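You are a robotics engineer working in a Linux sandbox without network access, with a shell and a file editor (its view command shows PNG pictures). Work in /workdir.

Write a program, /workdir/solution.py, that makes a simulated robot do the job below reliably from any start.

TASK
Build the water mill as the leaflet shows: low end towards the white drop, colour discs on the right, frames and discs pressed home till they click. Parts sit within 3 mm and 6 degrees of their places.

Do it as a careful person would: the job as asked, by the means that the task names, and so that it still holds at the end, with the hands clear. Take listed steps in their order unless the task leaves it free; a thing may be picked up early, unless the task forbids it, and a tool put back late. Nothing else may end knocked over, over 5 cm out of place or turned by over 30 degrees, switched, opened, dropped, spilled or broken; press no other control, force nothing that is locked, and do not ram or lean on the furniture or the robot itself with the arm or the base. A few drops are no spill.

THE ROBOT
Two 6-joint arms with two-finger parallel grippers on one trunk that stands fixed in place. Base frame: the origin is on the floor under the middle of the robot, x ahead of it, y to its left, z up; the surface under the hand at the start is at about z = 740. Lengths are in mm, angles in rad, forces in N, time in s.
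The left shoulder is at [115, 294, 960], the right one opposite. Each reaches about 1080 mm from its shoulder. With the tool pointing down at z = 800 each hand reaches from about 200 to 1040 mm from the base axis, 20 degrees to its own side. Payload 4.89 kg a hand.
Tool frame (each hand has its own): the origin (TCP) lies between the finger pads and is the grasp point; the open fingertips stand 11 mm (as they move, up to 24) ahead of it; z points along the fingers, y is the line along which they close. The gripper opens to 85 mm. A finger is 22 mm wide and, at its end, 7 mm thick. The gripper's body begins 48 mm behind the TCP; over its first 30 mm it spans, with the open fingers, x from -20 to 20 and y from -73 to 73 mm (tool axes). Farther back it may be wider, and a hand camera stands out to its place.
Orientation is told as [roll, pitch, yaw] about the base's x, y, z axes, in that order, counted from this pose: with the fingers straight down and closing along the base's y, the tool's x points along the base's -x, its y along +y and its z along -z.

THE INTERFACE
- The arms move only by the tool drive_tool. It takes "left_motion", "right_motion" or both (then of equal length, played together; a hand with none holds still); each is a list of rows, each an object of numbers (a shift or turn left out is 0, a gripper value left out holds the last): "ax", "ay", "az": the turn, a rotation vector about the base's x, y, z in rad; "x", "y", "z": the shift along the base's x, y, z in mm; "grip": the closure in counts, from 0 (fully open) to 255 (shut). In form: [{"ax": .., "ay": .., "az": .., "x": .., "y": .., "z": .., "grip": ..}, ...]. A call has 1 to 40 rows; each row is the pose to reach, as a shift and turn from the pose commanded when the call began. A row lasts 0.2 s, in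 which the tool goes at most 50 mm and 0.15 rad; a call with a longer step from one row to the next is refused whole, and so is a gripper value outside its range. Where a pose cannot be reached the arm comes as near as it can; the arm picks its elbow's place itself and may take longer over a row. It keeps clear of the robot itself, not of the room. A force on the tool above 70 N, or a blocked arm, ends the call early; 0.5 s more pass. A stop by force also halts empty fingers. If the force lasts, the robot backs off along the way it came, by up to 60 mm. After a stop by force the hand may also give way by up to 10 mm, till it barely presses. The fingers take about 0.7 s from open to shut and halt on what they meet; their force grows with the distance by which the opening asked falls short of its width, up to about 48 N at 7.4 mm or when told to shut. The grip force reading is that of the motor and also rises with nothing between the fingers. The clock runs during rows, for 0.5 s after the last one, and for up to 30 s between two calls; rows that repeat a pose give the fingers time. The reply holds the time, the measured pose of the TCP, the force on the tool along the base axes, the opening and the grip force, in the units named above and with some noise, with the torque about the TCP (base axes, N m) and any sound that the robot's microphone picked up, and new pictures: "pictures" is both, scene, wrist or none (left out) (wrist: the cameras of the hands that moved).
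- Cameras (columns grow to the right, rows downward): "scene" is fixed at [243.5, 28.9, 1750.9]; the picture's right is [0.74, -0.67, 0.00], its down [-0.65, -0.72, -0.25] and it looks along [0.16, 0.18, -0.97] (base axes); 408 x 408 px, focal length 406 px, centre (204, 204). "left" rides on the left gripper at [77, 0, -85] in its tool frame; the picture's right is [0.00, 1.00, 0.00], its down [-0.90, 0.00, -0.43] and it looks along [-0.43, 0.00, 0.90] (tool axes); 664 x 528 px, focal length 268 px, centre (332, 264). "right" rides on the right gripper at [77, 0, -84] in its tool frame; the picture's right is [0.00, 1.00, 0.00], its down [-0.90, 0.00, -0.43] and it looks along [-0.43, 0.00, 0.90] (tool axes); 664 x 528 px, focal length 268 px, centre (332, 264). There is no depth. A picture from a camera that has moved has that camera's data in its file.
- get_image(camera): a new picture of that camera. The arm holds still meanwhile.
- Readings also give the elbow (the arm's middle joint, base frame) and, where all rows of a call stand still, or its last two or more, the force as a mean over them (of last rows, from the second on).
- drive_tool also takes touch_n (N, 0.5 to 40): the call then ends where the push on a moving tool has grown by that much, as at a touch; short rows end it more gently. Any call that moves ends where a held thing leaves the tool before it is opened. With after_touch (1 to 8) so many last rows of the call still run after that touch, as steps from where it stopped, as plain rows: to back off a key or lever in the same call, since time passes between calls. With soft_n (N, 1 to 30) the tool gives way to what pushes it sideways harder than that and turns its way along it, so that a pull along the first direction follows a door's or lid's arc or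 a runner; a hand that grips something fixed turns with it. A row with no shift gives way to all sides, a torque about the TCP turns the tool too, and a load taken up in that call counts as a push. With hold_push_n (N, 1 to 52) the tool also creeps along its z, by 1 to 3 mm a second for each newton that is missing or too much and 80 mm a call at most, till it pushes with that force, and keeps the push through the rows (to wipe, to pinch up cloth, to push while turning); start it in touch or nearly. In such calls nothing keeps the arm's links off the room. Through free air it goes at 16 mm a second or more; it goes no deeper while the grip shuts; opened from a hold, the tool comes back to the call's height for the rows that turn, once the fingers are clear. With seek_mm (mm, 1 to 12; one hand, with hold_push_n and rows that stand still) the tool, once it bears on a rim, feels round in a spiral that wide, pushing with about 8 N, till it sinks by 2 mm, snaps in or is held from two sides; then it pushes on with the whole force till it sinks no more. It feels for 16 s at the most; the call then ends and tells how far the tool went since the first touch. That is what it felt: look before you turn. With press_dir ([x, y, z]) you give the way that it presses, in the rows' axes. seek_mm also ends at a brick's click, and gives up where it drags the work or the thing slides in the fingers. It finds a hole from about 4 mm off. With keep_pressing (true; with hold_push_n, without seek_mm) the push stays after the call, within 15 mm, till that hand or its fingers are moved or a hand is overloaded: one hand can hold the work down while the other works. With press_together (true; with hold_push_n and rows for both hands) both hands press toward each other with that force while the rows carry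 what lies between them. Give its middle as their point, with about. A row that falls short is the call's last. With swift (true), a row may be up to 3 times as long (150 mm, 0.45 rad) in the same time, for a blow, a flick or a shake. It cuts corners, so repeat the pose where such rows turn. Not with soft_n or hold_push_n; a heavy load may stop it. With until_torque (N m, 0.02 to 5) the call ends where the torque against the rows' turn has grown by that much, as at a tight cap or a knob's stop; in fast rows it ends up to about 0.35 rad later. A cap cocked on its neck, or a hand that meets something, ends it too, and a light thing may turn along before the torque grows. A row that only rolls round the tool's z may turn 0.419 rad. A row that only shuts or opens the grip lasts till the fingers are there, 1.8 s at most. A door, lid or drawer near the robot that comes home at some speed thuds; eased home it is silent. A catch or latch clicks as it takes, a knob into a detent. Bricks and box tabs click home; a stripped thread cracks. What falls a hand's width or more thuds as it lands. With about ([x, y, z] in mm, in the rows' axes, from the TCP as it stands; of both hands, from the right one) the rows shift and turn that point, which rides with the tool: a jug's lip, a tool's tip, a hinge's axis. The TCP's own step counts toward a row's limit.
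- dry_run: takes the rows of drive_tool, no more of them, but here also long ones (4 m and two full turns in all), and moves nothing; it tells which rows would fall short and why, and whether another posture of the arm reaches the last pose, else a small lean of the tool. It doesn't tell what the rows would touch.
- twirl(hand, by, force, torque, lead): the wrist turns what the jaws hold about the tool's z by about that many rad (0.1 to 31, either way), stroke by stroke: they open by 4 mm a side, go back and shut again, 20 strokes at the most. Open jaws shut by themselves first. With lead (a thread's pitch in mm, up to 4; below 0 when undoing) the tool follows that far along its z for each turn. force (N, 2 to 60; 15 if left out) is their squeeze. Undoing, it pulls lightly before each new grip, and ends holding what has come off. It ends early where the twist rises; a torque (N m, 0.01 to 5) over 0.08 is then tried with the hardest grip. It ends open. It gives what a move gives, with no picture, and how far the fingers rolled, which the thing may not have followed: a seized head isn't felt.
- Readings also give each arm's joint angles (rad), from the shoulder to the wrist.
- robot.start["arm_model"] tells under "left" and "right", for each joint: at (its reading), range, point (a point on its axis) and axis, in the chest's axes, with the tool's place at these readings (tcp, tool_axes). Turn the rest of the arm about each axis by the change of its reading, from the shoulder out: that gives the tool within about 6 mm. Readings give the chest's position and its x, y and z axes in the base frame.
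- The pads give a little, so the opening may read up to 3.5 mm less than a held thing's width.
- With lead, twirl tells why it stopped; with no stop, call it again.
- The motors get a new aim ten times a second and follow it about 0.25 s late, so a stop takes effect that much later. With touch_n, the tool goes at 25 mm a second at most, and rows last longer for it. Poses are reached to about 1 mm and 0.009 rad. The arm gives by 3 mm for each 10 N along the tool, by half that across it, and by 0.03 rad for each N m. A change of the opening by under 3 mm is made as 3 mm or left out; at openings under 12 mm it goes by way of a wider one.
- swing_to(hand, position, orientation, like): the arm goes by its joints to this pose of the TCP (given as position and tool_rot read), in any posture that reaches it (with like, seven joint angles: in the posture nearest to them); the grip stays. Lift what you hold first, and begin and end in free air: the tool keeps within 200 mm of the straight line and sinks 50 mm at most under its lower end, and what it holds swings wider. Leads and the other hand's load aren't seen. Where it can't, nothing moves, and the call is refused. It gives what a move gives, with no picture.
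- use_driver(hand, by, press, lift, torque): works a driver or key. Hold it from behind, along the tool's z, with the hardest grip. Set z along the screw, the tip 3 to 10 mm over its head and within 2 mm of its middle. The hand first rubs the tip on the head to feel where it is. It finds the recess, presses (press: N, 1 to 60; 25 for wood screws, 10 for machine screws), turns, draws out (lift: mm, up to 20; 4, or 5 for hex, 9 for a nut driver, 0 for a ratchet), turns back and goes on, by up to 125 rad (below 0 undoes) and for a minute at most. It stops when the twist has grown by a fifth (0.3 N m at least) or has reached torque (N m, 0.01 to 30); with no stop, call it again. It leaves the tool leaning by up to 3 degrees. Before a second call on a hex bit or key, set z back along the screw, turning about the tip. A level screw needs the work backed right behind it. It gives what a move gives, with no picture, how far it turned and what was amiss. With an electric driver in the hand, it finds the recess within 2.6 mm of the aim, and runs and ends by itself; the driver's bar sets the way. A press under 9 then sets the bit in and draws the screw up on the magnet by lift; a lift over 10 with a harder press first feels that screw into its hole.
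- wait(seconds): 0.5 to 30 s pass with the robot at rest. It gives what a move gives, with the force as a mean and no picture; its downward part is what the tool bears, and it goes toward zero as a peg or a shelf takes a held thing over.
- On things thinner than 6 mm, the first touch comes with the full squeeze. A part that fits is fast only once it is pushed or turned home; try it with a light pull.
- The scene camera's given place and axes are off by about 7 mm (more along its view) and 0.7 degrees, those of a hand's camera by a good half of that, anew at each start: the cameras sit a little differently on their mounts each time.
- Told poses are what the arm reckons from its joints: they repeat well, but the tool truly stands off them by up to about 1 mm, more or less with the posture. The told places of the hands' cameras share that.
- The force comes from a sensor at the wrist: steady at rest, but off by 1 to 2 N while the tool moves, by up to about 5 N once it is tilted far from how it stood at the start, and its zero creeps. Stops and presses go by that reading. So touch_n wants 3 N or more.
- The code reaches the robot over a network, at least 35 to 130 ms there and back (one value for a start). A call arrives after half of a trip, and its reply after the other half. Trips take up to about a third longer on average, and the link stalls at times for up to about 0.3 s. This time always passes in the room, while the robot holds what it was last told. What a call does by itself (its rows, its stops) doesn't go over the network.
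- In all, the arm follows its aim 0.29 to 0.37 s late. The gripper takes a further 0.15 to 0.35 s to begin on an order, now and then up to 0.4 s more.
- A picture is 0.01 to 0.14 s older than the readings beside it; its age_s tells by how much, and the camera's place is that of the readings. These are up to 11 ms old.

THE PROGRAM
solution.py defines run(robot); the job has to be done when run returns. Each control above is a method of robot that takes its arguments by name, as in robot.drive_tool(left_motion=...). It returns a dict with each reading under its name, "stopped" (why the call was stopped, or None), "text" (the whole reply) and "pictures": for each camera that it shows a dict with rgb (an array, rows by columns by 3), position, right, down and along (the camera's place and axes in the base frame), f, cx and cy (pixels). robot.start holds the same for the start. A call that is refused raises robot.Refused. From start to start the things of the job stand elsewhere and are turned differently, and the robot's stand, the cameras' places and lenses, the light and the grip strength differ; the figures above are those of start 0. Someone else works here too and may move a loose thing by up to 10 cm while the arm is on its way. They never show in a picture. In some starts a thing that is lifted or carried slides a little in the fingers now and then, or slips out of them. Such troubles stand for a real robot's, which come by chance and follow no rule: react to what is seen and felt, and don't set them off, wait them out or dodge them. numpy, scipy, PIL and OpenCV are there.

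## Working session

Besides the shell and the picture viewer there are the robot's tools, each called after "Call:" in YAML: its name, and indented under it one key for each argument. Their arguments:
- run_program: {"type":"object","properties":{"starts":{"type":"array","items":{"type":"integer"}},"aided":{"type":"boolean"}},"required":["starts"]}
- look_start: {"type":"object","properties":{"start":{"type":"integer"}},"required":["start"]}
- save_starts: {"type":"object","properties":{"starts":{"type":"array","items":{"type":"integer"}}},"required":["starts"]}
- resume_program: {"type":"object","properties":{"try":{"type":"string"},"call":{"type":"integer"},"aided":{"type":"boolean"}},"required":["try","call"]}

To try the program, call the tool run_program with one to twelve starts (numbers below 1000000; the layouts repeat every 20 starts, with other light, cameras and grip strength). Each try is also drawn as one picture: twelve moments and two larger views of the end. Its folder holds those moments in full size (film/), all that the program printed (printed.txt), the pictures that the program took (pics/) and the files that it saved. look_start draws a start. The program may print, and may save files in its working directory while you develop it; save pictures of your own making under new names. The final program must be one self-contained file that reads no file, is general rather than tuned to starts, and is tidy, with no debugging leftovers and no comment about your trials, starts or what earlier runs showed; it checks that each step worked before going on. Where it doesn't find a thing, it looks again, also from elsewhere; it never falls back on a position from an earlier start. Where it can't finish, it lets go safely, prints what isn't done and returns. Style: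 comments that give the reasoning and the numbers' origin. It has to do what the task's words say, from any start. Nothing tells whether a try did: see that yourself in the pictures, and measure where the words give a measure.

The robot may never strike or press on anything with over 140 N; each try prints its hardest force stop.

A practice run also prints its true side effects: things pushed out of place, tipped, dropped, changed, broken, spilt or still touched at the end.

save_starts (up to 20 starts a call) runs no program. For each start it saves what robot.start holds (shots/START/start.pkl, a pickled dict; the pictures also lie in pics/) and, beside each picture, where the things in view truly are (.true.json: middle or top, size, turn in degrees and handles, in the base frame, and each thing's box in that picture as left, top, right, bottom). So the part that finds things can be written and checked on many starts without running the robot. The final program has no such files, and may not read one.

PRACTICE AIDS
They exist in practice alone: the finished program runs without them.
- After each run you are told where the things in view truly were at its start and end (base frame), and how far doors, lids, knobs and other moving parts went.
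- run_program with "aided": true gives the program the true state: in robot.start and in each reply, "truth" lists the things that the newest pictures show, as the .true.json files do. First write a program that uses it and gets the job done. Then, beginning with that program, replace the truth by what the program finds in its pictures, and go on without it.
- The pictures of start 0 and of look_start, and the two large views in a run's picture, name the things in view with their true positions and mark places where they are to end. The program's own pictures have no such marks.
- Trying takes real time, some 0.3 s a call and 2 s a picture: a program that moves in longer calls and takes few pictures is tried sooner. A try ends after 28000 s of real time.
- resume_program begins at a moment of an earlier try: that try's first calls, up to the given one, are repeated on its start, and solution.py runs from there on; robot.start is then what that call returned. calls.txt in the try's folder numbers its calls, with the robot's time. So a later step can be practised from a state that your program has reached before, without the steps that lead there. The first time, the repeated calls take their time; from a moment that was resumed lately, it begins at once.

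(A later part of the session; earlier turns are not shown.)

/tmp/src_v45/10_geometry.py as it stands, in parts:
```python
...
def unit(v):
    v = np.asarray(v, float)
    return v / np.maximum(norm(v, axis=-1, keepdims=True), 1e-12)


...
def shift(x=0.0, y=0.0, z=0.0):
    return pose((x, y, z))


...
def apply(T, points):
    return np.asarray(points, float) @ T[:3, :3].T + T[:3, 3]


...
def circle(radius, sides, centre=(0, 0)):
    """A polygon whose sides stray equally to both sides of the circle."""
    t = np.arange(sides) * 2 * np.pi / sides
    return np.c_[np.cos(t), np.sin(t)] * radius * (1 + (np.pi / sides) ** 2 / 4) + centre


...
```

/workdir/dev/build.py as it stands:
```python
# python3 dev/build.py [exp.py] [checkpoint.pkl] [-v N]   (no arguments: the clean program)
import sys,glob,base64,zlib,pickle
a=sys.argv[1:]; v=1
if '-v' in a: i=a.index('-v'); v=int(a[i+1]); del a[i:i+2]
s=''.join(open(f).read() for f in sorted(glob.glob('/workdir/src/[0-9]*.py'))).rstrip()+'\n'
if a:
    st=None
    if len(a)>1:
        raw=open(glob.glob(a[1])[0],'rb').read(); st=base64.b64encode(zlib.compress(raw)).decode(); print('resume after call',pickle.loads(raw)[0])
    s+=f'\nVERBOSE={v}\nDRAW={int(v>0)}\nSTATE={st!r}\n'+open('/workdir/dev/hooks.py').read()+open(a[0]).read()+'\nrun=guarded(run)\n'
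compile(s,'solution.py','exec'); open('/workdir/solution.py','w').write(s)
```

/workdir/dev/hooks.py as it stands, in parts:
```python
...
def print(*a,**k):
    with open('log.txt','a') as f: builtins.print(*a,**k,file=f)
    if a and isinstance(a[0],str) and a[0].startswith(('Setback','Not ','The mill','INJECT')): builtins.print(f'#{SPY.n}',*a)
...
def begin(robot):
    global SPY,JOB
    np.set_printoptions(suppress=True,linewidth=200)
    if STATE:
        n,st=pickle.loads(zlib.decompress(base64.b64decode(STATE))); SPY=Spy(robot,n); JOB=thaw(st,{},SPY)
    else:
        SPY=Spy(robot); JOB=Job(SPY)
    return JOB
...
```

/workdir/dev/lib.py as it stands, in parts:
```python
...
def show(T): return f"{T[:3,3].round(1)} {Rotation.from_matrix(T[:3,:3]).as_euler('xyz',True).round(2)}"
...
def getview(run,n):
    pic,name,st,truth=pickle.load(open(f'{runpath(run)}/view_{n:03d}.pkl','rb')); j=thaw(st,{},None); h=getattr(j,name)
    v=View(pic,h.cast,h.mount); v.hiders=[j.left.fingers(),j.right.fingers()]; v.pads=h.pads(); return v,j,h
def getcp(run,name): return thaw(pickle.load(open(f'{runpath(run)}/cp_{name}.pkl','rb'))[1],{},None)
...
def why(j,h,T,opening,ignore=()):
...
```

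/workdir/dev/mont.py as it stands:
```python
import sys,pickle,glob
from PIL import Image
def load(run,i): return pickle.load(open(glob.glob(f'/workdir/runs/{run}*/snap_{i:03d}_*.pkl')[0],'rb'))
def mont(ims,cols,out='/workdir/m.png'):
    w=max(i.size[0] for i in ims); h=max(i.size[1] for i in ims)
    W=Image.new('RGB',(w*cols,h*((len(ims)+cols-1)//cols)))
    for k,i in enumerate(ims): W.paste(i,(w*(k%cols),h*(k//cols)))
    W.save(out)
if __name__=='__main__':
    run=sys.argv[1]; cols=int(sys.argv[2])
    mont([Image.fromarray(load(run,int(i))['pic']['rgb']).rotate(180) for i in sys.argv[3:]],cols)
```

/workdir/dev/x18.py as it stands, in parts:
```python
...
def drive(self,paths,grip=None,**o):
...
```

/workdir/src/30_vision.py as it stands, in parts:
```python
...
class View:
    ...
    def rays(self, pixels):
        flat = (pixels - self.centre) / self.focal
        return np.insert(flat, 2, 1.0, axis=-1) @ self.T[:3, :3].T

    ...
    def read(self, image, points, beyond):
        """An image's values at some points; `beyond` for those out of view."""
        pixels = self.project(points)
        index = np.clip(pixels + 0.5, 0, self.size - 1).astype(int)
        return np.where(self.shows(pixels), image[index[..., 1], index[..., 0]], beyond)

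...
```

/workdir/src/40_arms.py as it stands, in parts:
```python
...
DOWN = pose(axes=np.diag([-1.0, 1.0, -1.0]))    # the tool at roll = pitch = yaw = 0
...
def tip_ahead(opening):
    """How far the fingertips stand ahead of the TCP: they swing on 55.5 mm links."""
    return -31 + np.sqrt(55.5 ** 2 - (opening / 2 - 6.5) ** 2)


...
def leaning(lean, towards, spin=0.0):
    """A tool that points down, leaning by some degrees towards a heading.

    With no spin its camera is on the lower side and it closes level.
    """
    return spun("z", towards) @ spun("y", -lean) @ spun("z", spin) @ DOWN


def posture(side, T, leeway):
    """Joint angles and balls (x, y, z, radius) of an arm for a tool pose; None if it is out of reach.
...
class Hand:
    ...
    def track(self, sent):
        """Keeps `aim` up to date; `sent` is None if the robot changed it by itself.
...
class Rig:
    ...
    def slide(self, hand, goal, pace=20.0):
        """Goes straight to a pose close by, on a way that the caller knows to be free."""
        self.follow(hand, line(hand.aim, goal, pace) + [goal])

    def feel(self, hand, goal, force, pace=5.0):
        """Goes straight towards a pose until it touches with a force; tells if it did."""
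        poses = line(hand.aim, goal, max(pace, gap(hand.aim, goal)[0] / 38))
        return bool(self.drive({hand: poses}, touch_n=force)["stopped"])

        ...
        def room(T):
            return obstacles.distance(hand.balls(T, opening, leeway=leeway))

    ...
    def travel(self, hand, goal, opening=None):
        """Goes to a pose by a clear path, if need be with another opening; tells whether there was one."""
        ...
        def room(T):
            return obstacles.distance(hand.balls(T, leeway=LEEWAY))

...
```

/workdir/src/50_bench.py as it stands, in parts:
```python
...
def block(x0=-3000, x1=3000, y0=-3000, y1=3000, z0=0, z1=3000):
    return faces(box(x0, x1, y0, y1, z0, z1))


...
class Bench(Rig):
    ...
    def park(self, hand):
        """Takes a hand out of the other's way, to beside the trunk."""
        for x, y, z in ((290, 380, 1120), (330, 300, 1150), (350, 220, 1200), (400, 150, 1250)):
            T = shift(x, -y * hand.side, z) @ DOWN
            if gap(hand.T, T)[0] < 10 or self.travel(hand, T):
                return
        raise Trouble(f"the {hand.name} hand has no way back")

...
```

View /workdir/m.png

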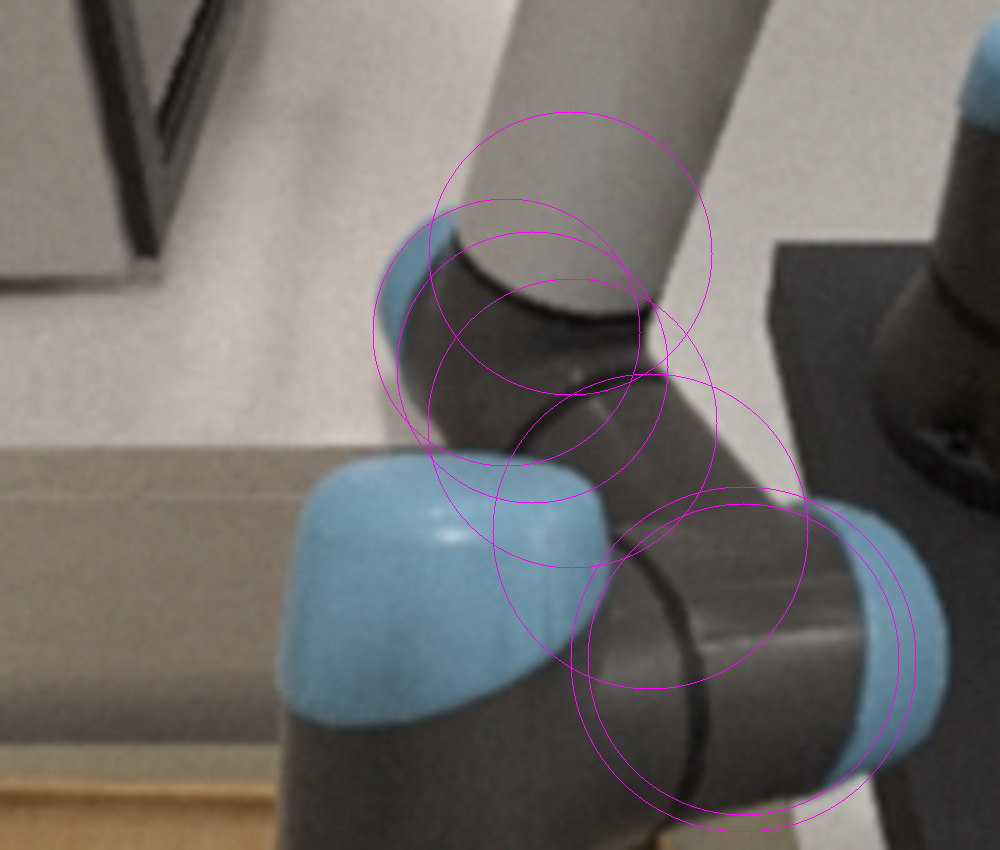

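```bash
cd /workdir && python3 - <<'E'
import json,glob
for s in range(20):
    names={}
    for f in glob.glob(f'/workdir/shots/{s}/pics/*.true.json'):
        for t in json.load(open(f))['things']:
            names.setdefault(t['name'],t)
    wt=names.get('wheel tray',{}).get('centre')
    print(s,wt,[(n,{k:v for k,v in t.items() if k not in('name','box')}) for n,t in names.items() if n not in ('mill basin','side frame','paddle wheel','colour disc','yellow bridge','orange hopper','hopper strainer','frame tray','wheel tray','water mill leaflet')])
E
ls runs/046_start66/pics | head -8; ls runs/046_start66/film; grep -l leant runs/*/log.txt runs/*/printed.txt runs/*/calls.txt
```

```text
0 [512.0, -96.0, 753.0] []
1 [601.0, -120.0, 753.0] []
2 [618.0, 77.0, 753.0] [('mini oven door', {'centre': [677.0, -361.0, 1053.0], 'handles': [[633.0, -358.0, 1148.0]], 'moves': 'turns', 'axis': [0.0, -1.0, 0.0], 'pivot': [677.0, -400.0, 932.0], 'now': -0.0, 'shut_open': [0.0, 88.0]})]
3 [657.0, 101.0, 753.0] [('mini oven door', {'centre': [677.0, -361.0, 1053.0], 'handles': [[633.0, -358.0, 1148.0]], 'moves': 'turns', 'axis': [0.0, -1.0, 0.0], 'pivot': [677.0, -400.0, 932.0], 'now': -0.0, 'shut_open': [0.0, 88.0]})]
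4 [561.0, -98.0, 753.0] []
5 [560.0, -103.0, 753.0] []
6 [803.0, -70.0, 753.0] [('mini oven door', {'centre': [827.0, -511.0, 1053.0], 'handles': [[783.0, -508.0, 1148.0]], 'moves': 'turns', 'axis': [0.0, -1.0, 0.0], 'pivot': [827.0, -550.0, 932.0], 'now': -0.0, 'shut_open': [0.0, 88.0]})]
7 [447.0, -60.0, 753.0] []
8 [473.0, -119.0, 753.0] []
9 [493.0, -104.0, 753.0] []
10 [585.0, -109.0, 753.0] []
11 [656.0, 88.0, 753.0] [('mini oven door', {'centre': [677.0, -361.0, 1053.0], 'handles': [[633.0, -358.0, 1148.0]], 'moves': 'turns', 'axis': [0.0, -1.0, 0.0], 'pivot': [677.0, -400.0, 932.0], 'now': -0.0, 'shut_open': [0.0, 88.0]})]
12 [490.0, -72.0, 753.0] []
13 [603.0, 94.0, 753.0] [('mini oven door', {'centre': [677.0, -361.0, 1053.0], 'handles': [[633.0, -358.0, 1148.0]], 'moves': 'turns', 'axis': [0.0, -1.0, 0.0], 'pivot': [677.0, -400.0, 932.0], 'now': -0.0, 'shut_open': [0.0, 88.0]})]
14 [676.0, 98.0, 753.0] [('mini oven door', {'centre': [777.0, -361.0, 1053.0], 'handles': [[733.0, -358.0, 1148.0]], 'moves': 'turns', 'axis': [0.0, -1.0, 0.0], 'pivot': [777.0, -400.0, 932.0], 'now': -0.0, 'shut_open': [0.0, 88.0]})]
15 [622.0, 29.0, 753.0] []
16 [565.0, -63.0, 753.0] []
17 [412.0, -5.0, 753.0] []
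18 [472.0, -107.0, 753.0] []
19 [412.0, -118.0, 753.0] []
000_left.json
000_left.png
000_right.json
000_right.png
000_scene.json
000_scene.png
006_left.json
006_left.png
00_0s.png
01_30s.png
02_55s.png
03_88s.png
04_113s.png
05_144s.png
06_183s.png
07_229s.png
08_289s.png
09_377s.png
10_466s.png
11_561s.png
runs/049_start79/printed.txt
```

```bash
cd /workdir && ls runs/048_start79/view_* | tr '\n' ' ' | sed 's#runs/048_start79/##g'; python3 - <<'E'
from PIL import Image
import glob
fs=sorted(glob.glob('/workdir/runs/048_start79/pics/*left.png'))
fs=['/workdir/runs/048_start79/pics/000_right.png',fs[2],fs[-1],fs[-2]]
print(fs)
W=Image.new('RGB',(1328,1056))
for k,f in enumerate(fs): W.paste(Image.open(f).rotate(180),(664*(k%2),528*(k//2)))
W.save('/workdir/m.png')
E
```

```text
view_005.pkl view_008.pkl view_011.pkl view_014.pkl view_019.pkl view_026.pkl view_028.pkl view_031.pkl view_034.pkl view_045.pkl view_049.pkl view_056.pkl view_058.pkl view_061.pkl view_064.pkl view_076.pkl view_081.pkl view_094.pkl view_097.pkl view_100.pkl view_103.pkl view_106.pkl view_110.pkl view_114.pkl view_121.pkl view_123.pkl view_126.pkl view_129.pkl view_132.pkl view_140.pkl view_142.pkl view_145.pkl view_147.pkl view_150.pkl view_166.pkl view_169.pkl view_172.pkl view_190.pkl view_201.pkl view_204.pkl view_207.pkl view_214.pkl view_217.pkl view_220.pkl view_225.pkl view_233.pkl view_235.pkl view_238.pkl view_240.pkl view_243.pkl view_263.pkl view_271.pkl view_273.pkl view_276.pkl view_279.pkl view_282.pkl view_291.pkl view_294.pkl view_297.pkl view_300.pkl view_303.pkl view_307.pkl view_311.pkl view_315.pkl view_322.pkl view_324.pkl view_327.pkl view_330.pkl view_334.pkl view_337.pkl view_342.pkl view_350.pkl view_352.pkl view_355.pkl view_358.pkl view_362.pkl view_365.pkl view_369.pkl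 ['/workdir/runs/048_start79/pics/000_right.png', '/workdir/runs/048_start79/pics/009_left.png', '/workdir/runs/048_start79/pics/416_left.png', '/workdir/runs/048_start79/pics/412_left.png']
```

View /workdir/m.png

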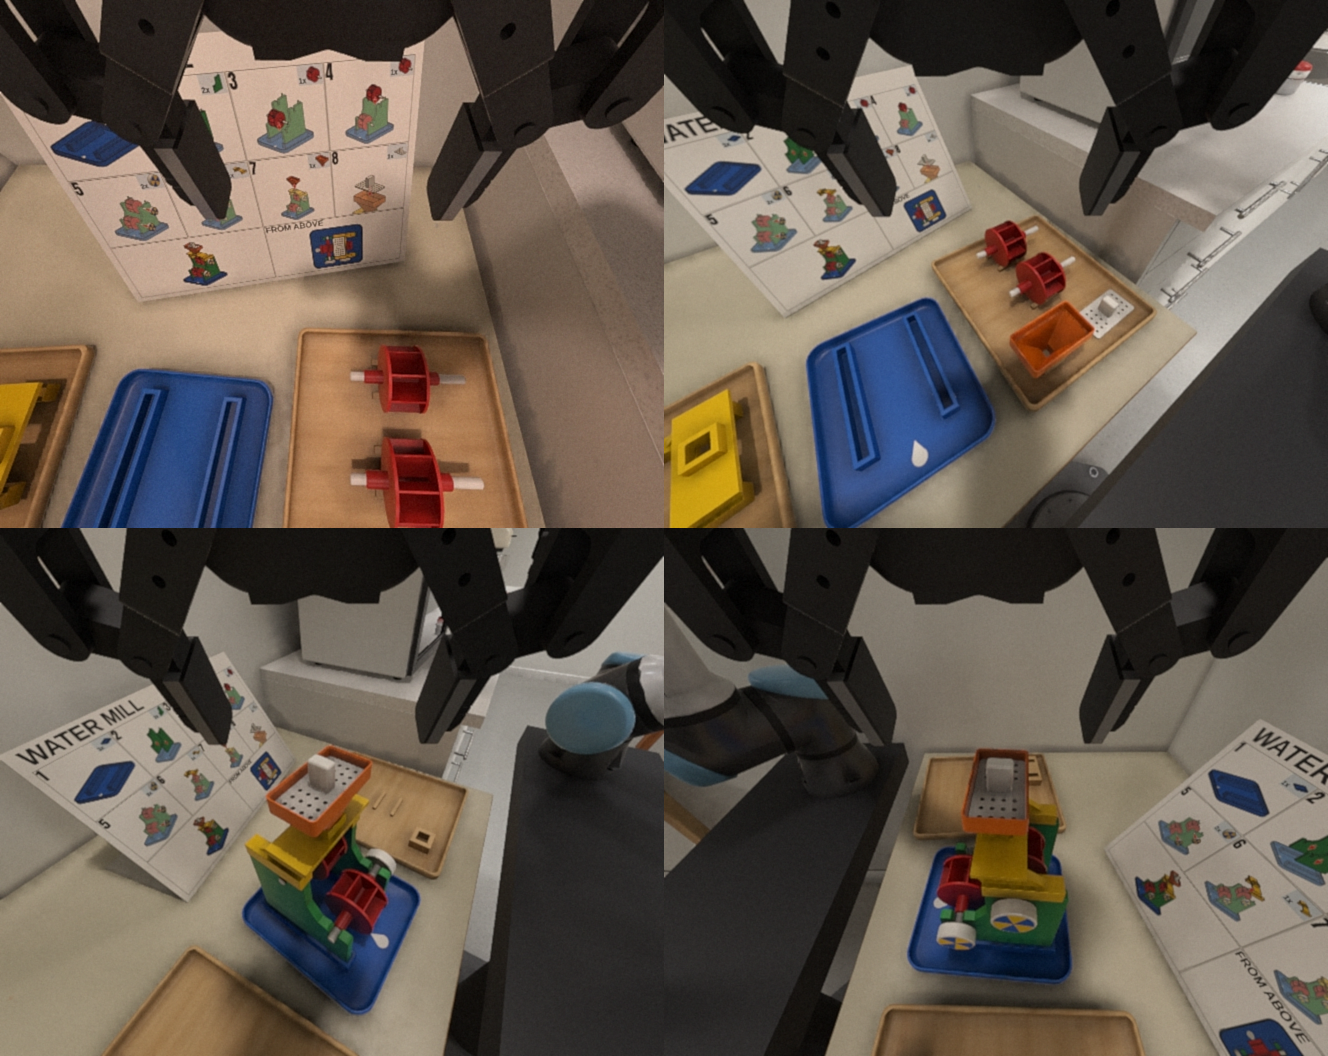

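```bash
cd /workdir && cat > /tmp/a.py <<'E'
exec(open('dev/lib.py').read())
A8,A369,A159=getview('48_79',8)[0],getview('48_79',369)[0],getview('49_79',159)[0]
A8.mount=A369.mount; A8.T=A8.told@A8.mount
def tri(*pts):
    A=np.zeros((3,3)); b=np.zeros(3); L=[]
    for v,(x,y) in pts:
        d=unit(v.rays(np.array([663-x,527-y],float))); e=v.T[:3,3]; M=np.eye(3)-np.outer(d,d); A+=M; b+=M@e; L.append((M,e))
    p=np.linalg.solve(A,b); return p.round(1),[round(float(norm(M@(p-e))),1) for M,e in L]
print('near',tri((A8,(551,214)),(A369,(485,184))))
print('far',tri((A8,(307,95)),(A369,(261,140)),(A159,(38,342))))
W=Image.new('RGB',(1500,1000))
for k,(v,c) in enumerate(((A8,(551,214)),(A369,(485,184)),(A159,(300,339)),(A8,(307,95)),(A369,(261,140)),(A159,(38,342)))):
    im=Image.fromarray(v.image.astype('uint8')[::-1,::-1].copy()).crop((c[0]-25,c[1]-25,c[0]+25,c[1]+25)).resize((500,500),Image.BICUBIC)
    im=np.array(im); im=np.clip((im-im.mean())*2+128,0,255).astype('uint8'); cv2.circle(im,(255,255),4,(255,0,255),-1)
    W.paste(Image.fromarray(im),(500*(k%3),500*(k//3)))
W.save('m.png')
E
python3 /tmp/a.py
```

```text
near (array([ 287.7, -291.8,  917.5]), [4.1, 4.1])
far (array([ 890.7, -286.9,  913.2]), [1.6, 0.8, 1.8])
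```

View /workdir/m.png

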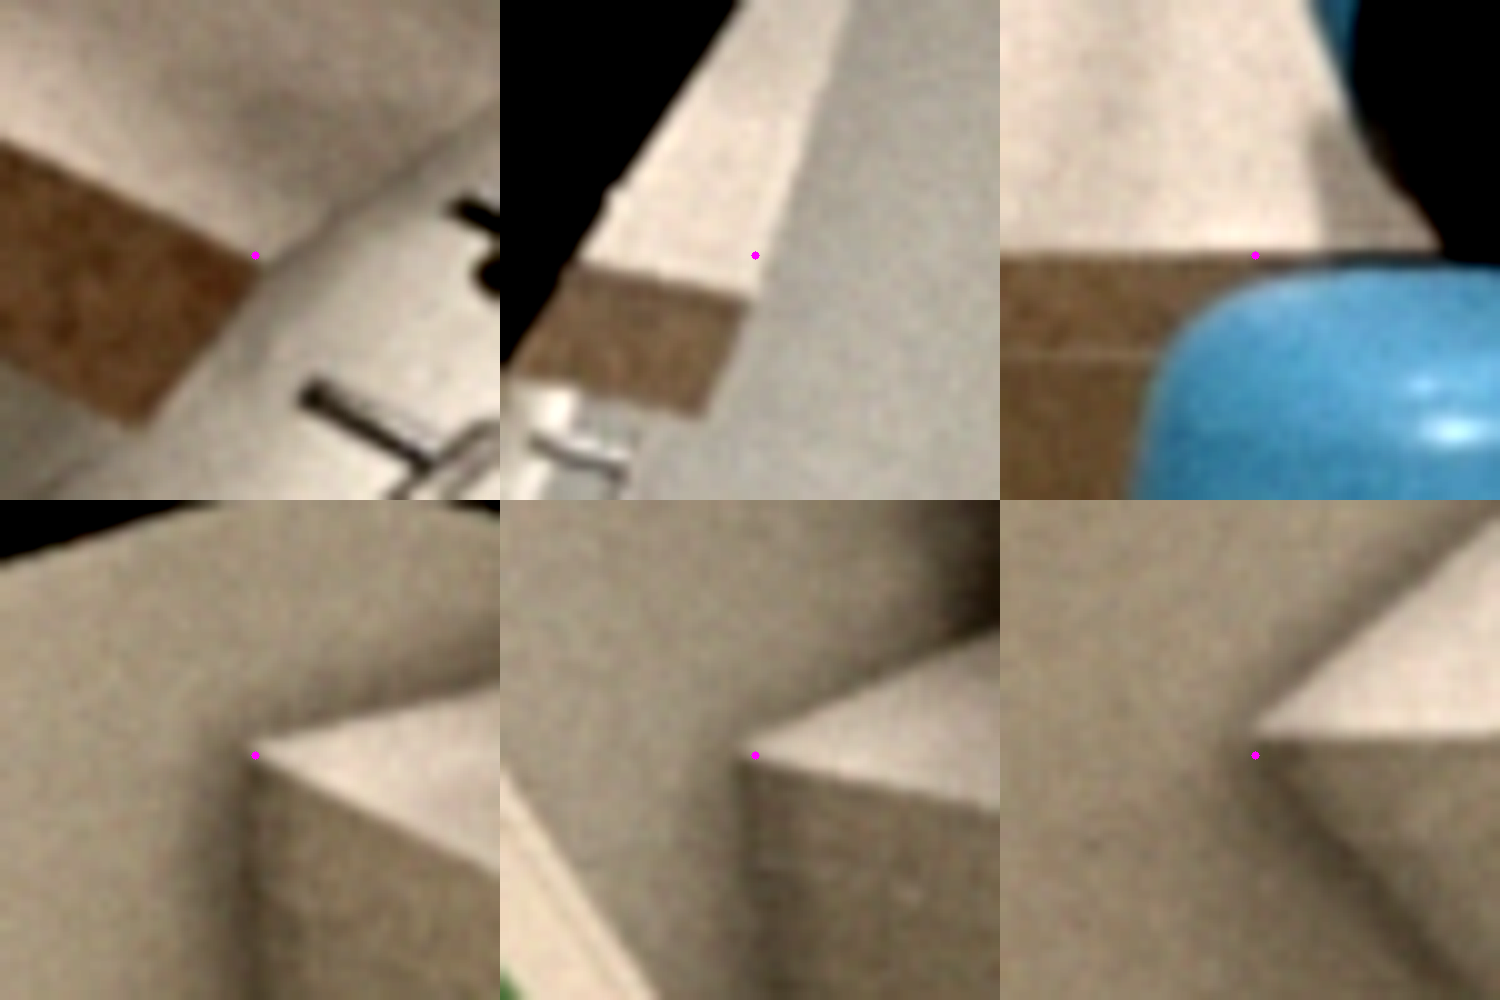

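```bash
cd /workdir && grep -h -o "blocked ([a-z 0-9-]*)" runs/*/log.txt runs/*/printed.txt | sort | uniq -c; cat > dev/x19.py <<'E'
def leant(r): return [l for l in r['text'].split('\n') if 'leant' in l or 'blocked' in l]
def run(robot):
    j=begin(robot); R,L=j.right,j.left
    for h in (R,L): h.read(robot.start); h.track(None)
    builtins.print(list(robot.start))
    j.park(L)
    for p in ((330,-330),(330,-420),(300,-300)):
        T=shift(*p,1000)@leaning(0,0,180)
        if j.travel(R,T,0):
            j.feel(R,shift(z=-85)@T,4,2); builtins.print('tip',p,R.T[2,3]-tip_ahead(0),R.force); j.slide(R,T)
        else: builtins.print('no way',p)
E
python3 dev/build.py dev/x19.py runs/048_start79/cp_150.pkl
```

```text
      3 blocked (forearm on something outside)
resume after call 150
```

Call:
resume_program:
  try: "048_start79"
  call: 157

```text
start 79: the program ran to its end; ended at 270 s after 2 calls; force stops 0; side effects: none; picture: runs/050_start79/film.png
truly, at the start (base frame, mm): mill basin middle [394.0, 146.0, 753.0], turned -95.0 degrees; paddle wheel middle [504.0, -128.0, 787.0], turned 92.0 degrees; paddle wheel middle [404.0, -125.0, 787.0], turned 92.0 degrees; yellow bridge middle [433.0, 357.0, 773.0], turned 3.0 degrees; orange hopper middle [309.0, -50.0, 784.0], turned -92.0 degrees; hopper strainer middle [307.0, -180.0, 763.0], turned -89.0 degrees; side frame middle [427.0, 513.0, 836.0], turned -87.0 degrees; colour disc middle [287.0, 469.0, 753.0], turned -62.0 degrees; side frame middle [430.0, 456.0, 836.0], turned -87.0 degrees; colour disc middle [292.0, 369.0, 753.0], turned -37.0 degrees; frame tray middle [385.0, 419.0, 752.0], turned -87.0 degrees; water mill leaflet middle [742.0, 67.0, 873.0],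 turned -80.0 degrees; wheel tray middle [412.0, -118.0, 753.0], turned -92.0 degrees
truly, at the end (base frame, mm): mill basin middle [397.0, 144.0, 753.0], turned -95.0 degrees; paddle wheel middle [425.0, 134.0, 891.0], turned 175.0 degrees; paddle wheel middle [357.0, 140.0, 816.0], turned 175.0 degrees; yellow bridge middle [433.0, 357.0, 773.0], turned 3.0 degrees; orange hopper middle [309.0, -50.0, 784.0], turned -92.0 degrees; hopper strainer middle [307.0, -180.0, 763.0], turned -89.0 degrees; side frame middle [413.0, 195.0, 835.0], turned -95.0 degrees; colour disc middle [287.0, 469.0, 753.0], turned -62.0 degrees; side frame middle [404.0, 92.0, 835.0], turned -95.0 degrees; colour disc middle [351.0, 75.0, 816.0], turned 176.0 degrees; wheel tray middle [412.0, -118.0, 753.0], turned -92.0 degrees; frame tray middle [385.0, 419.0, 752.0], turned -87.0 degrees; water mill leaflet middle [742.0, 67.0, 873.0], turned -80.0 degrees
['stopped', 'text', 't', 'left_position', 'left_tool_rot', 'left_ft_force', 'left_wrist_torque', 'left_opening', 'left_grip_force', 'left_joint angles', 'left_elbow', 'right_position', 'right_tool_rot', 'right_ft_force', 'right_wrist_torque', 'right_opening', 'right_grip_force', 'right_joint angles', 'right_elbow', "right joints allow a turn about the tool's z of", 'chest position', 'chest axes', 'pictures', 'arm_model']
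no way (330, -330)
no way (330, -420)
no way (300, -300)
```

```bash
cd /workdir && cat > /tmp/a.py <<'E'
exec(open('dev/lib.py').read())
j=getcp('48_79','150'); R=j.right
j.left.T=j.left.aim=shift(290,380,1120)@DOWN
for p in ((330,-330),(330,-420),(400,-315),(500,-315)):
    for lean,tw in ((0,0),(30,0),(30,180),(30,-90),(30,-135),(45,-90)):
        print(p,lean,tw,[why(j,R,shift(*p,z)@leaning(lean,tw,sp),0) for sp in (0,90,180,-90) for z in (1000,940)])
E
python3 /tmp/a.py
```

```text
(330, -330) 0 0 ['-9:w3-room4', '-15:w2-room4', '-9:w3-room4', '-15:w2-room4', '-9:w3-room4', '-15:w2-room4', '-9:w3-room4', '-15:w2-room4']
(330, -330) 30 0 ['IK', 'IK', 'IK', 'IK', 'IK', 'IK', 'IK', 'IK']
(330, -330) 30 180 ['IK', 'IK', '-14:w2-room4', '-46:w1-room4', '-18:finger-room4', '-46:w1-room4', '-35:cam-room4', '-46:w1-room4']
(330, -330) 30 -90 ['20:finger-room4', '3:finger-room3', '13:finger-room4', '5:finger-room3', '13:cam-room4', '3:finger-room3', '13:finger-room4', '5:finger-room3']
(330, -330) 30 -135 ['-1:finger-room4', '-28:w1-room4', '2:w1-room4', '-28:w1-room4', '-1:finger-room4', '-28:w1-room4', '-14:cam-room4', '-28:w1-room4']
(330, -330) 45 -90 ['11:w1-room4', '4:finger-room3', '11:w1-room4', '7:finger-room3', '11:w1-room4', '4:finger-room3', '11:w1-room4', '7:finger-room3']
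(330, -420) 0 0 ['-9:w3-room4', '-20:w2-room4', '-34:finger-room4', '-34:finger-room4', '-64:cam-room4', '-64:cam-room4', '-34:finger-room4', '-34:finger-room4']
(330, -420) 30 0 ['IK', 'IK', 'IK', 'IK', 'IK', 'IK', 'IK', 'IK']
(330, -420) 30 180 ['-89:w3-room4', '-101:w3-room4', '-89:w3-room4', '-101:w3-room4', '-89:w3-room4', '-101:w3-room4', '-89:w3-room4', '-101:w3-room4']
(330, -420) 30 -90 ['-34:finger-room4', '-34:finger-room4', '-9:w3-room4', '-9:w3-room4', '-34:finger-room4', '-34:finger-room4', 'IK', 'IK']
(330, -420) 30 -135 ['-54:w3-room4', '-54:w3-room4', '-54:w3-room4', '-54:w3-room4', '-54:w3-room4', '-54:w3-room4', '-72:cam-room4', '-72:cam-room4']
(330, -420) 45 -90 ['-34:finger-room4', '-34:finger-room4', '-9:w3-room4', '-9:w3-room4', '-34:finger-room4', '-34:finger-room4', '-19:cam-room4', '-19:cam-room4']
(400, -315) 0 0 ['-21:finger-room4', '-21:finger-room4', '-51:cam-room4', '-51:cam-room4', 'IK', 'IK', '1:w2-room4', '1:w2-room4']
(400, -315) 30 0 ['-21:finger-room4', 'IK', '-15:cam-room4', 'IK', 'IK', 'IK', '4:w3-room4', 'IK']
(400, -315) 30 180 ['IK', 'IK', '1:w2-room4', '-50:w1-room4', '-21:finger-room4', '-50:w1-room4', '-51:cam-room4', '-51:cam-room4']
(400, -315) 30 -90 ['-25:w1-room4', '-27:w1-room4', '-25:w1-room4', '-27:w1-room4', '-25:w1-room4', '-27:w1-room4', '-25:w1-room4', '-27:w1-room4']
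(400, -315) 30 -135 ['2:w1-room4', '-58:w1-room4', '2:w1-room4', '-58:w1-room4', '2:w1-room4', '-58:w1-room4', '1:cam-room4', '-58:w1-room4']
(400, -315) 45 -90 ['-3:w1-room4', '-3:w1-room4', '-3:w1-room4', '-3:w1-room4', '-3:w1-room4', '-3:w1-room4', '-3:w1-room4', '-3:w1-room4']
(500, -315) 0 0 ['-21:finger-room4', '-67:w1-room4', '-51:cam-room4', '-67:w1-room4', 'IK', 'IK', '-7:w1-room4', '-67:w1-room4']
(500, -315) 30 0 ['-21:finger-room4', '-21:finger-room4', '-51:cam-room4', '-51:cam-room4', 'IK', 'IK', '1:w2-room4', '1:w2-room4']
(500, -315) 30 180 ['IK', 'IK', '1:w2-room4', '-50:w1-room4', '-21:finger-room4', '-50:w1-room4', '-51:cam-room4', '-51:cam-room4']
(500, -315) 30 -90 ['-28:w1-room4', '-46:w1-room4', '-28:w1-room4', '-46:w1-room4', '-28:w1-room4', '-46:w1-room4', '-28:w1-room4', '-46:w1-room4']
(500, -315) 30 -135 ['-1:w3-room7', '-59:w1-room4', '-1:w3-room7', '-59:w1-room4', '-1:w3-room7', '-59:w1-room4', '-1:w3-room7', '-59:w1-room4']
(500, -315) 45 -90 ['-3:fore-room4', '-15:fore-room4', '-3:fore-room4', '-15:fore-room4', '-3:fore-room4', '-15:fore-room4', '-3:fore-room4', '-15:fore-room4']
```

```bash
cd /workdir && cat > dev/x19.py <<'E'
def leant(r): return [l for l in r['text'].split('\n') if 'leant' in l or 'blocked' in l]
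def creep(j,h,way,n,stepmm=1.5):
    T0=h.aim
    for k in range(n):
        r=j.drive({h:[shift(*np.array(way)*stepmm)@h.aim]*2})
        if leant(r) or norm(h.force)>6: break
    b=posture(h.side,h.T,1)[1]
    builtins.print(k,leant(r),'tcp',h.T[:3,3],'F',h.force,'elbow',b[10,:3].round(1),'fore end',b[18,:3].round(1),'bend',b[22,:3].round(1),'w',b[25,:3].round(1))
    j.slide(h,T0)
def run(robot):
    j=begin(robot); R,L=j.right,j.left
    for h in (R,L): h.read(robot.start); h.track(None)
    j.park(L)
    keep=R.aim
    T=shift(330,-330,1000)@leaning(30,-90,180)
    if j.travel(R,T,0):
        j.feel(R,shift(z=-85)@T,4,2); builtins.print('tip',apply(R.T,[(x,0,tip_ahead(0)) for x in (-11,11)]),R.force); j.slide(R,T)
    else: builtins.print('no way')
    for lean,x,y in ((70,300,0),(60,330,10),(80,300,30)):
        T=shift(x,y,1000)@leaning(lean,90,0)
        b=posture(1,T,1)[1]; T=shift(z=912+75-b[18,2])@T
        j.room[3]=block(x0=285,y1=-290,z1=912); j.room[4]=block(x0=420,y1=-360,z1=1200)
        if j.travel(R,T,0): creep(j,R,(0,0,-1),30)
        else: builtins.print('no way',lean)
    j.park(R)
    j.room[1]=block(y0=640)
    T=shift(450,480,1100)@leaning(50,90,0)
    if j.travel(L,T,0):
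        j.feel(L,shift(y=130)@T,4,4); builtins.print('wall',apply(L.T,[(x,0,tip_ahead(0)) for x in (-11,11)]),L.force); wall=apply(L.T,[(x,0,tip_ahead(0)) for x in (-11,11)])[:,1].max(); j.slide(L,T)
        j.room[1]=block(y0=wall)
        for x,z in ((500,1000),(700,1050)):
            T=shift(x,400,z)@DOWN
            for _ in range(4):
                b=posture(-1,T,1)[1]; T=shift(y=wall-25-(b[:,1]+b[:,3]).max())@T
            if j.travel(L,T,0): creep(j,L,(0,1,0),40)
            else: builtins.print('no way',x)
E
python3 dev/build.py dev/x19.py runs/048_start79/cp_150.pkl
```

```text
resume after call 150
```

Call:
resume_program:
  try: "048_start79"
  call: 157

```text
start 79: the program ran to its end; ended at 288 s after 7 calls; force stops 0; side effects: none; picture: runs/051_start79/film.png
truly, at the start (base frame, mm): mill basin middle [394.0, 146.0, 753.0], turned -95.0 degrees; paddle wheel middle [504.0, -128.0, 787.0], turned 92.0 degrees; paddle wheel middle [404.0, -125.0, 787.0], turned 92.0 degrees; yellow bridge middle [433.0, 357.0, 773.0], turned 3.0 degrees; orange hopper middle [309.0, -50.0, 784.0], turned -92.0 degrees; hopper strainer middle [307.0, -180.0, 763.0], turned -89.0 degrees; side frame middle [427.0, 513.0, 836.0], turned -87.0 degrees; colour disc middle [287.0, 469.0, 753.0], turned -62.0 degrees; side frame middle [430.0, 456.0, 836.0], turned -87.0 degrees; colour disc middle [292.0, 369.0, 753.0], turned -37.0 degrees; frame tray middle [385.0, 419.0, 752.0], turned -87.0 degrees; water mill leaflet middle [742.0, 67.0, 873.0], turned -80.0 degrees; wheel tray middle [412.0, -118.0, 753.0], turned -92.0 degrees
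truly, at the end (base frame, mm): mill basin middle [397.0, 144.0, 753.0], turned -95.0 degrees; paddle wheel middle [425.0, 134.0, 891.0], turned 175.0 degrees; paddle wheel middle [357.0, 140.0, 816.0], turned 175.0 degrees; yellow bridge middle [433.0, 357.0, 773.0], turned 3.0 degrees; orange hopper middle [309.0, -50.0, 784.0], turned -92.0 degrees; hopper strainer middle [307.0, -180.0, 763.0], turned -89.0 degrees; side frame middle [413.0, 195.0, 835.0], turned -95.0 degrees; colour disc middle [287.0, 469.0, 753.0], turned -62.0 degrees; side frame middle [404.0, 92.0, 835.0], turned -95.0 degrees; colour disc middle [351.0, 75.0, 816.0], turned 176.0 degrees; mini oven door middle [477.0, -561.0, 1053.0], turned to -0.0 degrees (shut 0.0, open 88.0); wheel tray middle [412.0, -118.0, 753.0], turned -92.0 degrees; frame tray middle [385.0, 419.0, 752.0], turned -87.0 degrees; top drawer middle [526.0, -621.0, 787.0], slid to 0.0 (shut 0.0, open 475.0)
truly, parts that move: mini oven door turns from 0 (shut) to 88 (open) degrees: -0 at the start, -0 to -0 on the way, -0 at the end; top drawer slides from 0 (shut) to 475 (open) mm: 0 at the start, 0 to 0 on the way, 0 at the end
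tip [[ 329.83848035 -332.66985994  909.71676817]
 [ 329.76620937 -351.70684947  920.74345427]] [-0.2 -0.2  1. ]
after #157, mill 6: TypeError("'NoneType' object is not subscriptable")
```

```bash
cd /workdir && cat > /tmp/a.py <<'E'
exec(open('dev/lib.py').read())
j=getcp('48_79','150'); R=j.right; L=j.left
j.left.T=j.left.aim=shift(290,380,1120)@DOWN
j.room[3]=block(x0=285,y1=-290,z1=910); j.room[4]=block(x0=420,y1=-360,z1=1200)
for lean in (50,60,70,80,90):
  for tw in (90,70,45,110):
    for x,y in ((350,0),(400,30),(450,0),(500,0),(600,0)):
        T=shift(x,y,1000)@leaning(lean,tw,0)
        a=posture(1,T,0)
        if a is None: continue
        T=shift(z=910+80-a[1][18,2])@T; a=posture(1,T,0)
        if a is None: continue
        b=a[1]
        if b[18,1]<-280 and why(j,R,T,0)[0]!='-': print(lean,tw,x,y,T[2,3].round(),why(j,R,T,0),b[10,:3].round(),b[18,:3].round(),b[22,:3].round())
E
python3 /tmp/a.py
```

```text
50 90 350 0 869.0 26:cam-hopper [ 186. -372. 1363.] [ 300. -335.  990.] [ 261. -214.  990.]
50 90 400 30 872.0 8:w1-room4 [ 213. -357. 1352.] [ 356. -306.  990.] [ 313. -187.  990.]
50 70 350 0 898.0 31:w1-room3 [ 169. -364. 1367.] [ 267. -321.  990.] [ 216. -205.  990.]
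50 70 400 30 899.0 15:finger-wheel [ 195. -350. 1357.] [ 321. -291.  990.] [ 267. -176.  990.]
50 70 450 0 894.0 16:w1-room4 [ 210. -364. 1354.] [ 349. -320.  990.] [ 310. -199.  990.]
60 90 350 0 908.0 31:w1-room3 [ 182. -382. 1365.] [ 291. -355.  990.] [ 261. -232.  990.]
60 90 400 30 913.0 14:finger-wheel [ 211. -368. 1354.] [ 350. -327.  990.] [ 314. -205.  990.]
60 70 400 30 945.0 22:finger-wheel [ 193. -359. 1359.] [ 316. -309.  990.] [ 268. -191.  990.]
60 70 450 0 939.0 24:w1-room4 [ 207. -374. 1356.] [ 342. -338.  990.] [ 310. -215.  990.]
60 45 350 0 955.0 31:w1-room3 [ 152. -343. 1368.] [ 237. -280.  990.] [ 161. -178.  990.]
60 45 450 0 955.0 31:w1-room3 [ 191. -346. 1358.] [ 313. -285.  990.] [ 256. -171.  990.]
60 45 500 0 954.0 9:w1-room4 [ 212. -347. 1350.] [ 354. -286.  990.] [ 303. -169.  990.]
60 110 350 0 849.0 9:finger-hopper [ 214. -376. 1354.] [ 355. -343.  990.] [ 326. -219.  990.]
70 90 350 0 954.0 31:w1-room3 [ 180. -390. 1367.] [ 287. -369.  990.] [ 263. -244.  990.]
70 90 400 30 963.0 16:w1-room4 [ 211. -375. 1355.] [ 350. -341.  990.] [ 319. -217.  990.]
70 70 400 30 994.0 31:w1-room3 [ 195. -364. 1359.] [ 319. -320.  990.] [ 276. -200.  990.]
70 70 450 0 990.0 22:w1-room4 [ 209. -380. 1356.] [ 345. -350.  990.] [ 318. -226.  990.]
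70 45 350 0 1001.0 31:w1-room3 [ 152. -345. 1368.] [ 236. -284.  990.] [ 161. -181.  990.]
70 45 450 0 1001.0 31:w1-room3 [ 191. -349. 1358.] [ 312. -291.  990.] [ 257. -176.  990.]
70 45 500 0 1000.0 10:w1-room4 [ 212. -350. 1351.] [ 354. -292.  990.] [ 305. -175.  990.]
70 110 350 0 867.0 6:w1-room4 [ 217. -383. 1353.] [ 362. -355.  990.] [ 338. -231.  990.]
80 70 350 0 1044.0 31:w1-room3 [ 173. -382. 1368.] [ 274. -354.  990.] [ 240. -231.  990.]
80 70 400 30 1044.0 31:w1-room3 [ 202. -366. 1357.] [ 332. -323.  990.] [ 293. -202.  990.]
80 70 450 0 1043.0 6:w1-room4 [ 217. -383. 1353.] [ 361. -355.  990.] [ 337. -230.  990.]
80 45 350 0 1046.0 31:w1-room3 [ 155. -344. 1367.] [ 241. -282.  990.] [ 167. -179.  990.]
80 45 450 0 1046.0 31:w1-room3 [ 194. -349. 1357.] [ 319. -291.  990.] [ 265. -176.  990.]
80 45 500 0 1046.0 3:w1-room4 [ 216. -351. 1350.] [ 361. -293.  990.] [ 314. -175.  990.]
90 70 350 0 1090.0 31:w1-room3 [ 186. -380. 1364.] [ 299. -350.  990.] [ 267. -227.  990.]
90 70 400 30 1090.0 9:w1-room4 [ 213. -364. 1352.] [ 356. -318.  990.] [ 317. -197.  990.]
90 45 450 0 1090.0 30:w1-room4 [ 201. -347. 1354.] [ 332. -286.  990.] [ 279. -171.  990.]
90 45 500 0 1090.0 3:w1-room4 [ 223. -349. 1346.] [ 375. -289.  990.] [ 329. -171.  990.]
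```

```bash
cd /workdir && python3 - <<'E'
s=open('dev/x19.py').read()
a=s.index("    keep=R.aim"); b=s.index("        j.room[3]=")
s=s[:a]+'''    for lean,tw,x,y in ((70,90,400,30),(90,70,350,0),(50,90,350,0)):
        T=shift(x,y,1000)@leaning(lean,tw,0)
        b=posture(1,T,1)[1]; T=shift(z=910+80-b[18,2])@T
'''+s[b:]
s=s.replace('z1=912)','z1=910)')
s=s.replace("T=shift(450,480,1100)@leaning(50,90,0)","T=shift(600,480,1100)@leaning(50,90,0)")
open('dev/x19.py','w').write(s)
E
cat > /tmp/a.py <<'E'
exec(open('dev/lib.py').read())
j=getcp('48_79','150'); R=j.right; L=j.left
R.T=R.aim=shift(290,-380,1120)@DOWN
j.room[1]=block(y0=640)
print(why(j,L,shift(600,480,1100)@leaning(50,90,0),0),why(j,L,shift(600,610,1100)@leaning(50,90,0),0))
wall=600; j.room[1]=block(y0=wall)
for x,z in ((500,1000),(700,1050),(600,1100)):
    T=shift(x,400,z)@DOWN
    for _ in range(4):
        b=posture(-1,T,1)[1]; T=shift(y=wall-25-(b[:,1]+b[:,3]).max())@T
    print(show(T),why(j,L,T,0),b[10].round(),b[18].round())
E
python3 /tmp/a.py; python3 dev/build.py dev/x19.py runs/048_start79/cp_150.pkl
```

```text
-54:finger-room6 -50:w2-room6
[ 500.   414.6 1000. ] [180.   0. 180.] 25:w1-room1 [  17.  400. 1382.   48.] [ 367.  507. 1242.   48.]
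[ 700.  399. 1050.] [180.   0. 180.] -110:w2-room6 [ 199.  438. 1361.   48.] [ 579.  506. 1292.   48.]
[ 600.   404.6 1100. ] [180.   0. 180.] -45:w3-room6 [  94.  421. 1384.   48.] [ 474.  506. 1342.   48.]
resume after call 150
```

Call:
resume_program:
  try: "048_start79"
  call: 157

```text
start 79: the program ran to its end; ended at 270 s after 2 calls; force stops 0; side effects: none; picture: runs/052_start79/film.png
truly, at the start (base frame, mm): mill basin middle [394.0, 146.0, 753.0], turned -95.0 degrees; paddle wheel middle [504.0, -128.0, 787.0], turned 92.0 degrees; paddle wheel middle [404.0, -125.0, 787.0], turned 92.0 degrees; yellow bridge middle [433.0, 357.0, 773.0], turned 3.0 degrees; orange hopper middle [309.0, -50.0, 784.0], turned -92.0 degrees; hopper strainer middle [307.0, -180.0, 763.0], turned -89.0 degrees; side frame middle [427.0, 513.0, 836.0], turned -87.0 degrees; colour disc middle [287.0, 469.0, 753.0], turned -62.0 degrees; side frame middle [430.0, 456.0, 836.0], turned -87.0 degrees; colour disc middle [292.0, 369.0, 753.0], turned -37.0 degrees; frame tray middle [385.0, 419.0, 752.0], turned -87.0 degrees; water mill leaflet middle [742.0, 67.0, 873.0], turned -80.0 degrees; wheel tray middle [412.0, -118.0, 753.0], turned -92.0 degrees
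truly, at the end (base frame, mm): mill basin middle [397.0, 144.0, 753.0], turned -95.0 degrees; paddle wheel middle [425.0, 134.0, 891.0], turned 175.0 degrees; paddle wheel middle [357.0, 140.0, 816.0], turned 175.0 degrees; yellow bridge middle [433.0, 357.0, 773.0], turned 3.0 degrees; orange hopper middle [309.0, -50.0, 784.0], turned -92.0 degrees; hopper strainer middle [307.0, -180.0, 763.0], turned -89.0 degrees; side frame middle [413.0, 195.0, 835.0], turned -95.0 degrees; colour disc middle [287.0, 469.0, 753.0], turned -62.0 degrees; side frame middle [404.0, 92.0, 835.0], turned -95.0 degrees; colour disc middle [351.0, 75.0, 816.0], turned 176.0 degrees; wheel tray middle [412.0, -118.0, 753.0], turned -92.0 degrees; frame tray middle [385.0, 419.0, 752.0], turned -87.0 degrees; water mill leaflet middle [742.0, 67.0, 873.0], turned -80.0 degrees
after #152, mill 6: TypeError("'NoneType' object is not subscriptable")
```

```bash
cd /workdir && sed -i 's/,T,1)/,T,0.3)/g; s/h.T,1)/h.T,0.3)/; s/shift(600,480,1100)/shift(470,480,1150)/; s/((500,1000),(700,1050))/((500,1000),(440,1100))/' dev/x19.py && cat > /tmp/a.py <<'E'
exec(open('dev/lib.py').read())
j=getcp('48_79','150'); R=j.right; L=j.left
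R.T=R.aim=shift(290,-380,1120)@DOWN
j.room[1]=block(y0=640)
for x in (400,430,470,500): print(x,[why(j,L,shift(x,y,1150)@leaning(50,90,sp),0) for y in (480,610) for sp in (0,180)])
for lean,tw,x,y in ((70,90,400,30),(90,70,350,0),(50,90,350,0)): print(posture(1,shift(x,y,1000)@leaning(lean,tw,0),0.3) is not None)
wall=600; j.room[1]=block(y0=wall)
for x,z in ((500,1000),(440,1100)):
    T=shift(x,400,z)@DOWN
    for _ in range(4):
        b=posture(-1,T,0.3)[1]; T=shift(y=wall-25-(b[:,1]+b[:,3]).max())@T
    print(show(T),why(j,L,T,0),b[10].round(),b[18].round())
E
python3 /tmp/a.py
```

```text
400 ['96:upper-hopper', '96:upper-hopper', '6:finger-room1', '6:finger-room1']
430 ['96:upper-hopper', '96:upper-hopper', '6:finger-room1', '6:finger-room1']
470 ['60:finger-room6', '60:finger-room6', '6:finger-room1', '6:finger-room1']
500 ['30:finger-room6', '30:finger-room6', '6:finger-room1', '6:finger-room1']
True
True
True
[ 500.   414.6 1000. ] [180.   0. 180.] 25:w1-room1 [  17.  400. 1382.   48.] [ 367.  507. 1242.   48.]
[ 440.   425.5 1100. ] [180.   0. 180.] 25:w1-room1 [ -64.  364. 1363.   48.] [ 301.  506. 1342.   48.]
```

```bash
cd /workdir && python3 dev/build.py dev/x19.py runs/048_start79/cp_150.pkl
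```

```text
resume after call 150
```

Call:
resume_program:
  try: "048_start79"
  call: 157

```text
start 79: the program ran to its end; ended at 405 s after 105 calls; force stops 0; side effects: none; picture: runs/053_start79/film.png
truly, at the start (base frame, mm): mill basin middle [394.0, 146.0, 753.0], turned -95.0 degrees; paddle wheel middle [504.0, -128.0, 787.0], turned 92.0 degrees; paddle wheel middle [404.0, -125.0, 787.0], turned 92.0 degrees; yellow bridge middle [433.0, 357.0, 773.0], turned 3.0 degrees; orange hopper middle [309.0, -50.0, 784.0], turned -92.0 degrees; hopper strainer middle [307.0, -180.0, 763.0], turned -89.0 degrees; side frame middle [427.0, 513.0, 836.0], turned -87.0 degrees; colour disc middle [287.0, 469.0, 753.0], turned -62.0 degrees; side frame middle [430.0, 456.0, 836.0], turned -87.0 degrees; colour disc middle [292.0, 369.0, 753.0], turned -37.0 degrees; frame tray middle [385.0, 419.0, 752.0], turned -87.0 degrees; water mill leaflet middle [742.0, 67.0, 873.0], turned -80.0 degrees; wheel tray middle [412.0, -118.0, 753.0], turned -92.0 degrees
truly, at the end (base frame, mm): mill basin middle [397.0, 144.0, 753.0], turned -95.0 degrees; paddle wheel middle [425.0, 134.0, 891.0], turned 175.0 degrees; paddle wheel middle [357.0, 140.0, 816.0], turned 175.0 degrees; yellow bridge middle [433.0, 357.0, 773.0], turned 3.0 degrees; orange hopper middle [309.0, -50.0, 784.0], turned -92.0 degrees; hopper strainer middle [307.0, -180.0, 763.0], turned -89.0 degrees; side frame middle [413.0, 195.0, 835.0], turned -95.0 degrees; colour disc middle [287.0, 469.0, 753.0], turned -62.0 degrees; side frame middle [404.0, 92.0, 835.0], turned -95.0 degrees; colour disc middle [351.0, 75.0, 816.0], turned 176.0 degrees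; mini oven door middle [477.0, -561.0, 1053.0], turned to -0.0 degrees (shut 0.0, open 88.0); frame tray middle [385.0, 419.0, 752.0], turned -87.0 degrees
truly, parts that move: mini oven door turns from 0 (shut) to 88 (open) degrees: -0 at the start, -0 to -0 on the way, -0 at the end
8 ['the right forearm leant on something, up to 48 N'] tcp [400.9  29.5 950.7] F [ 3.   2.4 -1.2] elbow [ 225.7 -371.8 1348.4] fore end [ 350.2 -341.   978. ] bend [ 319.7 -217.7  978. ] w [ 408.6 -195.7 1038.9]
1 [] tcp [ 349.6    0.1 1086.9] F [ 4.2  3.8 -2. ] elbow [ 192.4 -378.4 1361.8] fore end [ 300.6 -350.3  986. ] bend [ 268.7 -227.4  986. ] w [ 268.  -227.6 1096. ]
6 ['the right forearm leant on something, up to 11 N'] tcp [349.6   0.3 858.2] F [ 1.6  1.6 -1. ] elbow [ 202.1 -366.5 1357. ] fore end [ 299.3 -334.9  978.6] bend [ 260.1 -214.1  978.6] w [ 358.2 -182.2 1016.9]
wall [[ 470.34590617  600.8555513  1143.15782186]
 [ 470.32054419  586.7367643  1126.28597518]] [ 1.1 -2.4 -1.3]
30 ['the left forearm leant on something, up to 6 N'] tcp [ 499.9  462.1 1000.1] F [ 0.5  0.2 -0.7] elbow [  21.7  396.2 1382.7] fore end [ 358.5  539.  1241.8] bend [ 408.1  422.1 1241.8] w [ 509.4  465.  1241.9]
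31 ['the left forearm leant on something, up to 10 N'] tcp [ 439.9  473.8 1100.2] F [ 0.5  0.4 -0.3] elbow [ -52.1  351.2 1364.2] fore end [ 291.9  537.8 1342.2] bend [ 352.5  426.1 1342.2] w [ 449.2  478.6 1342. ]
```

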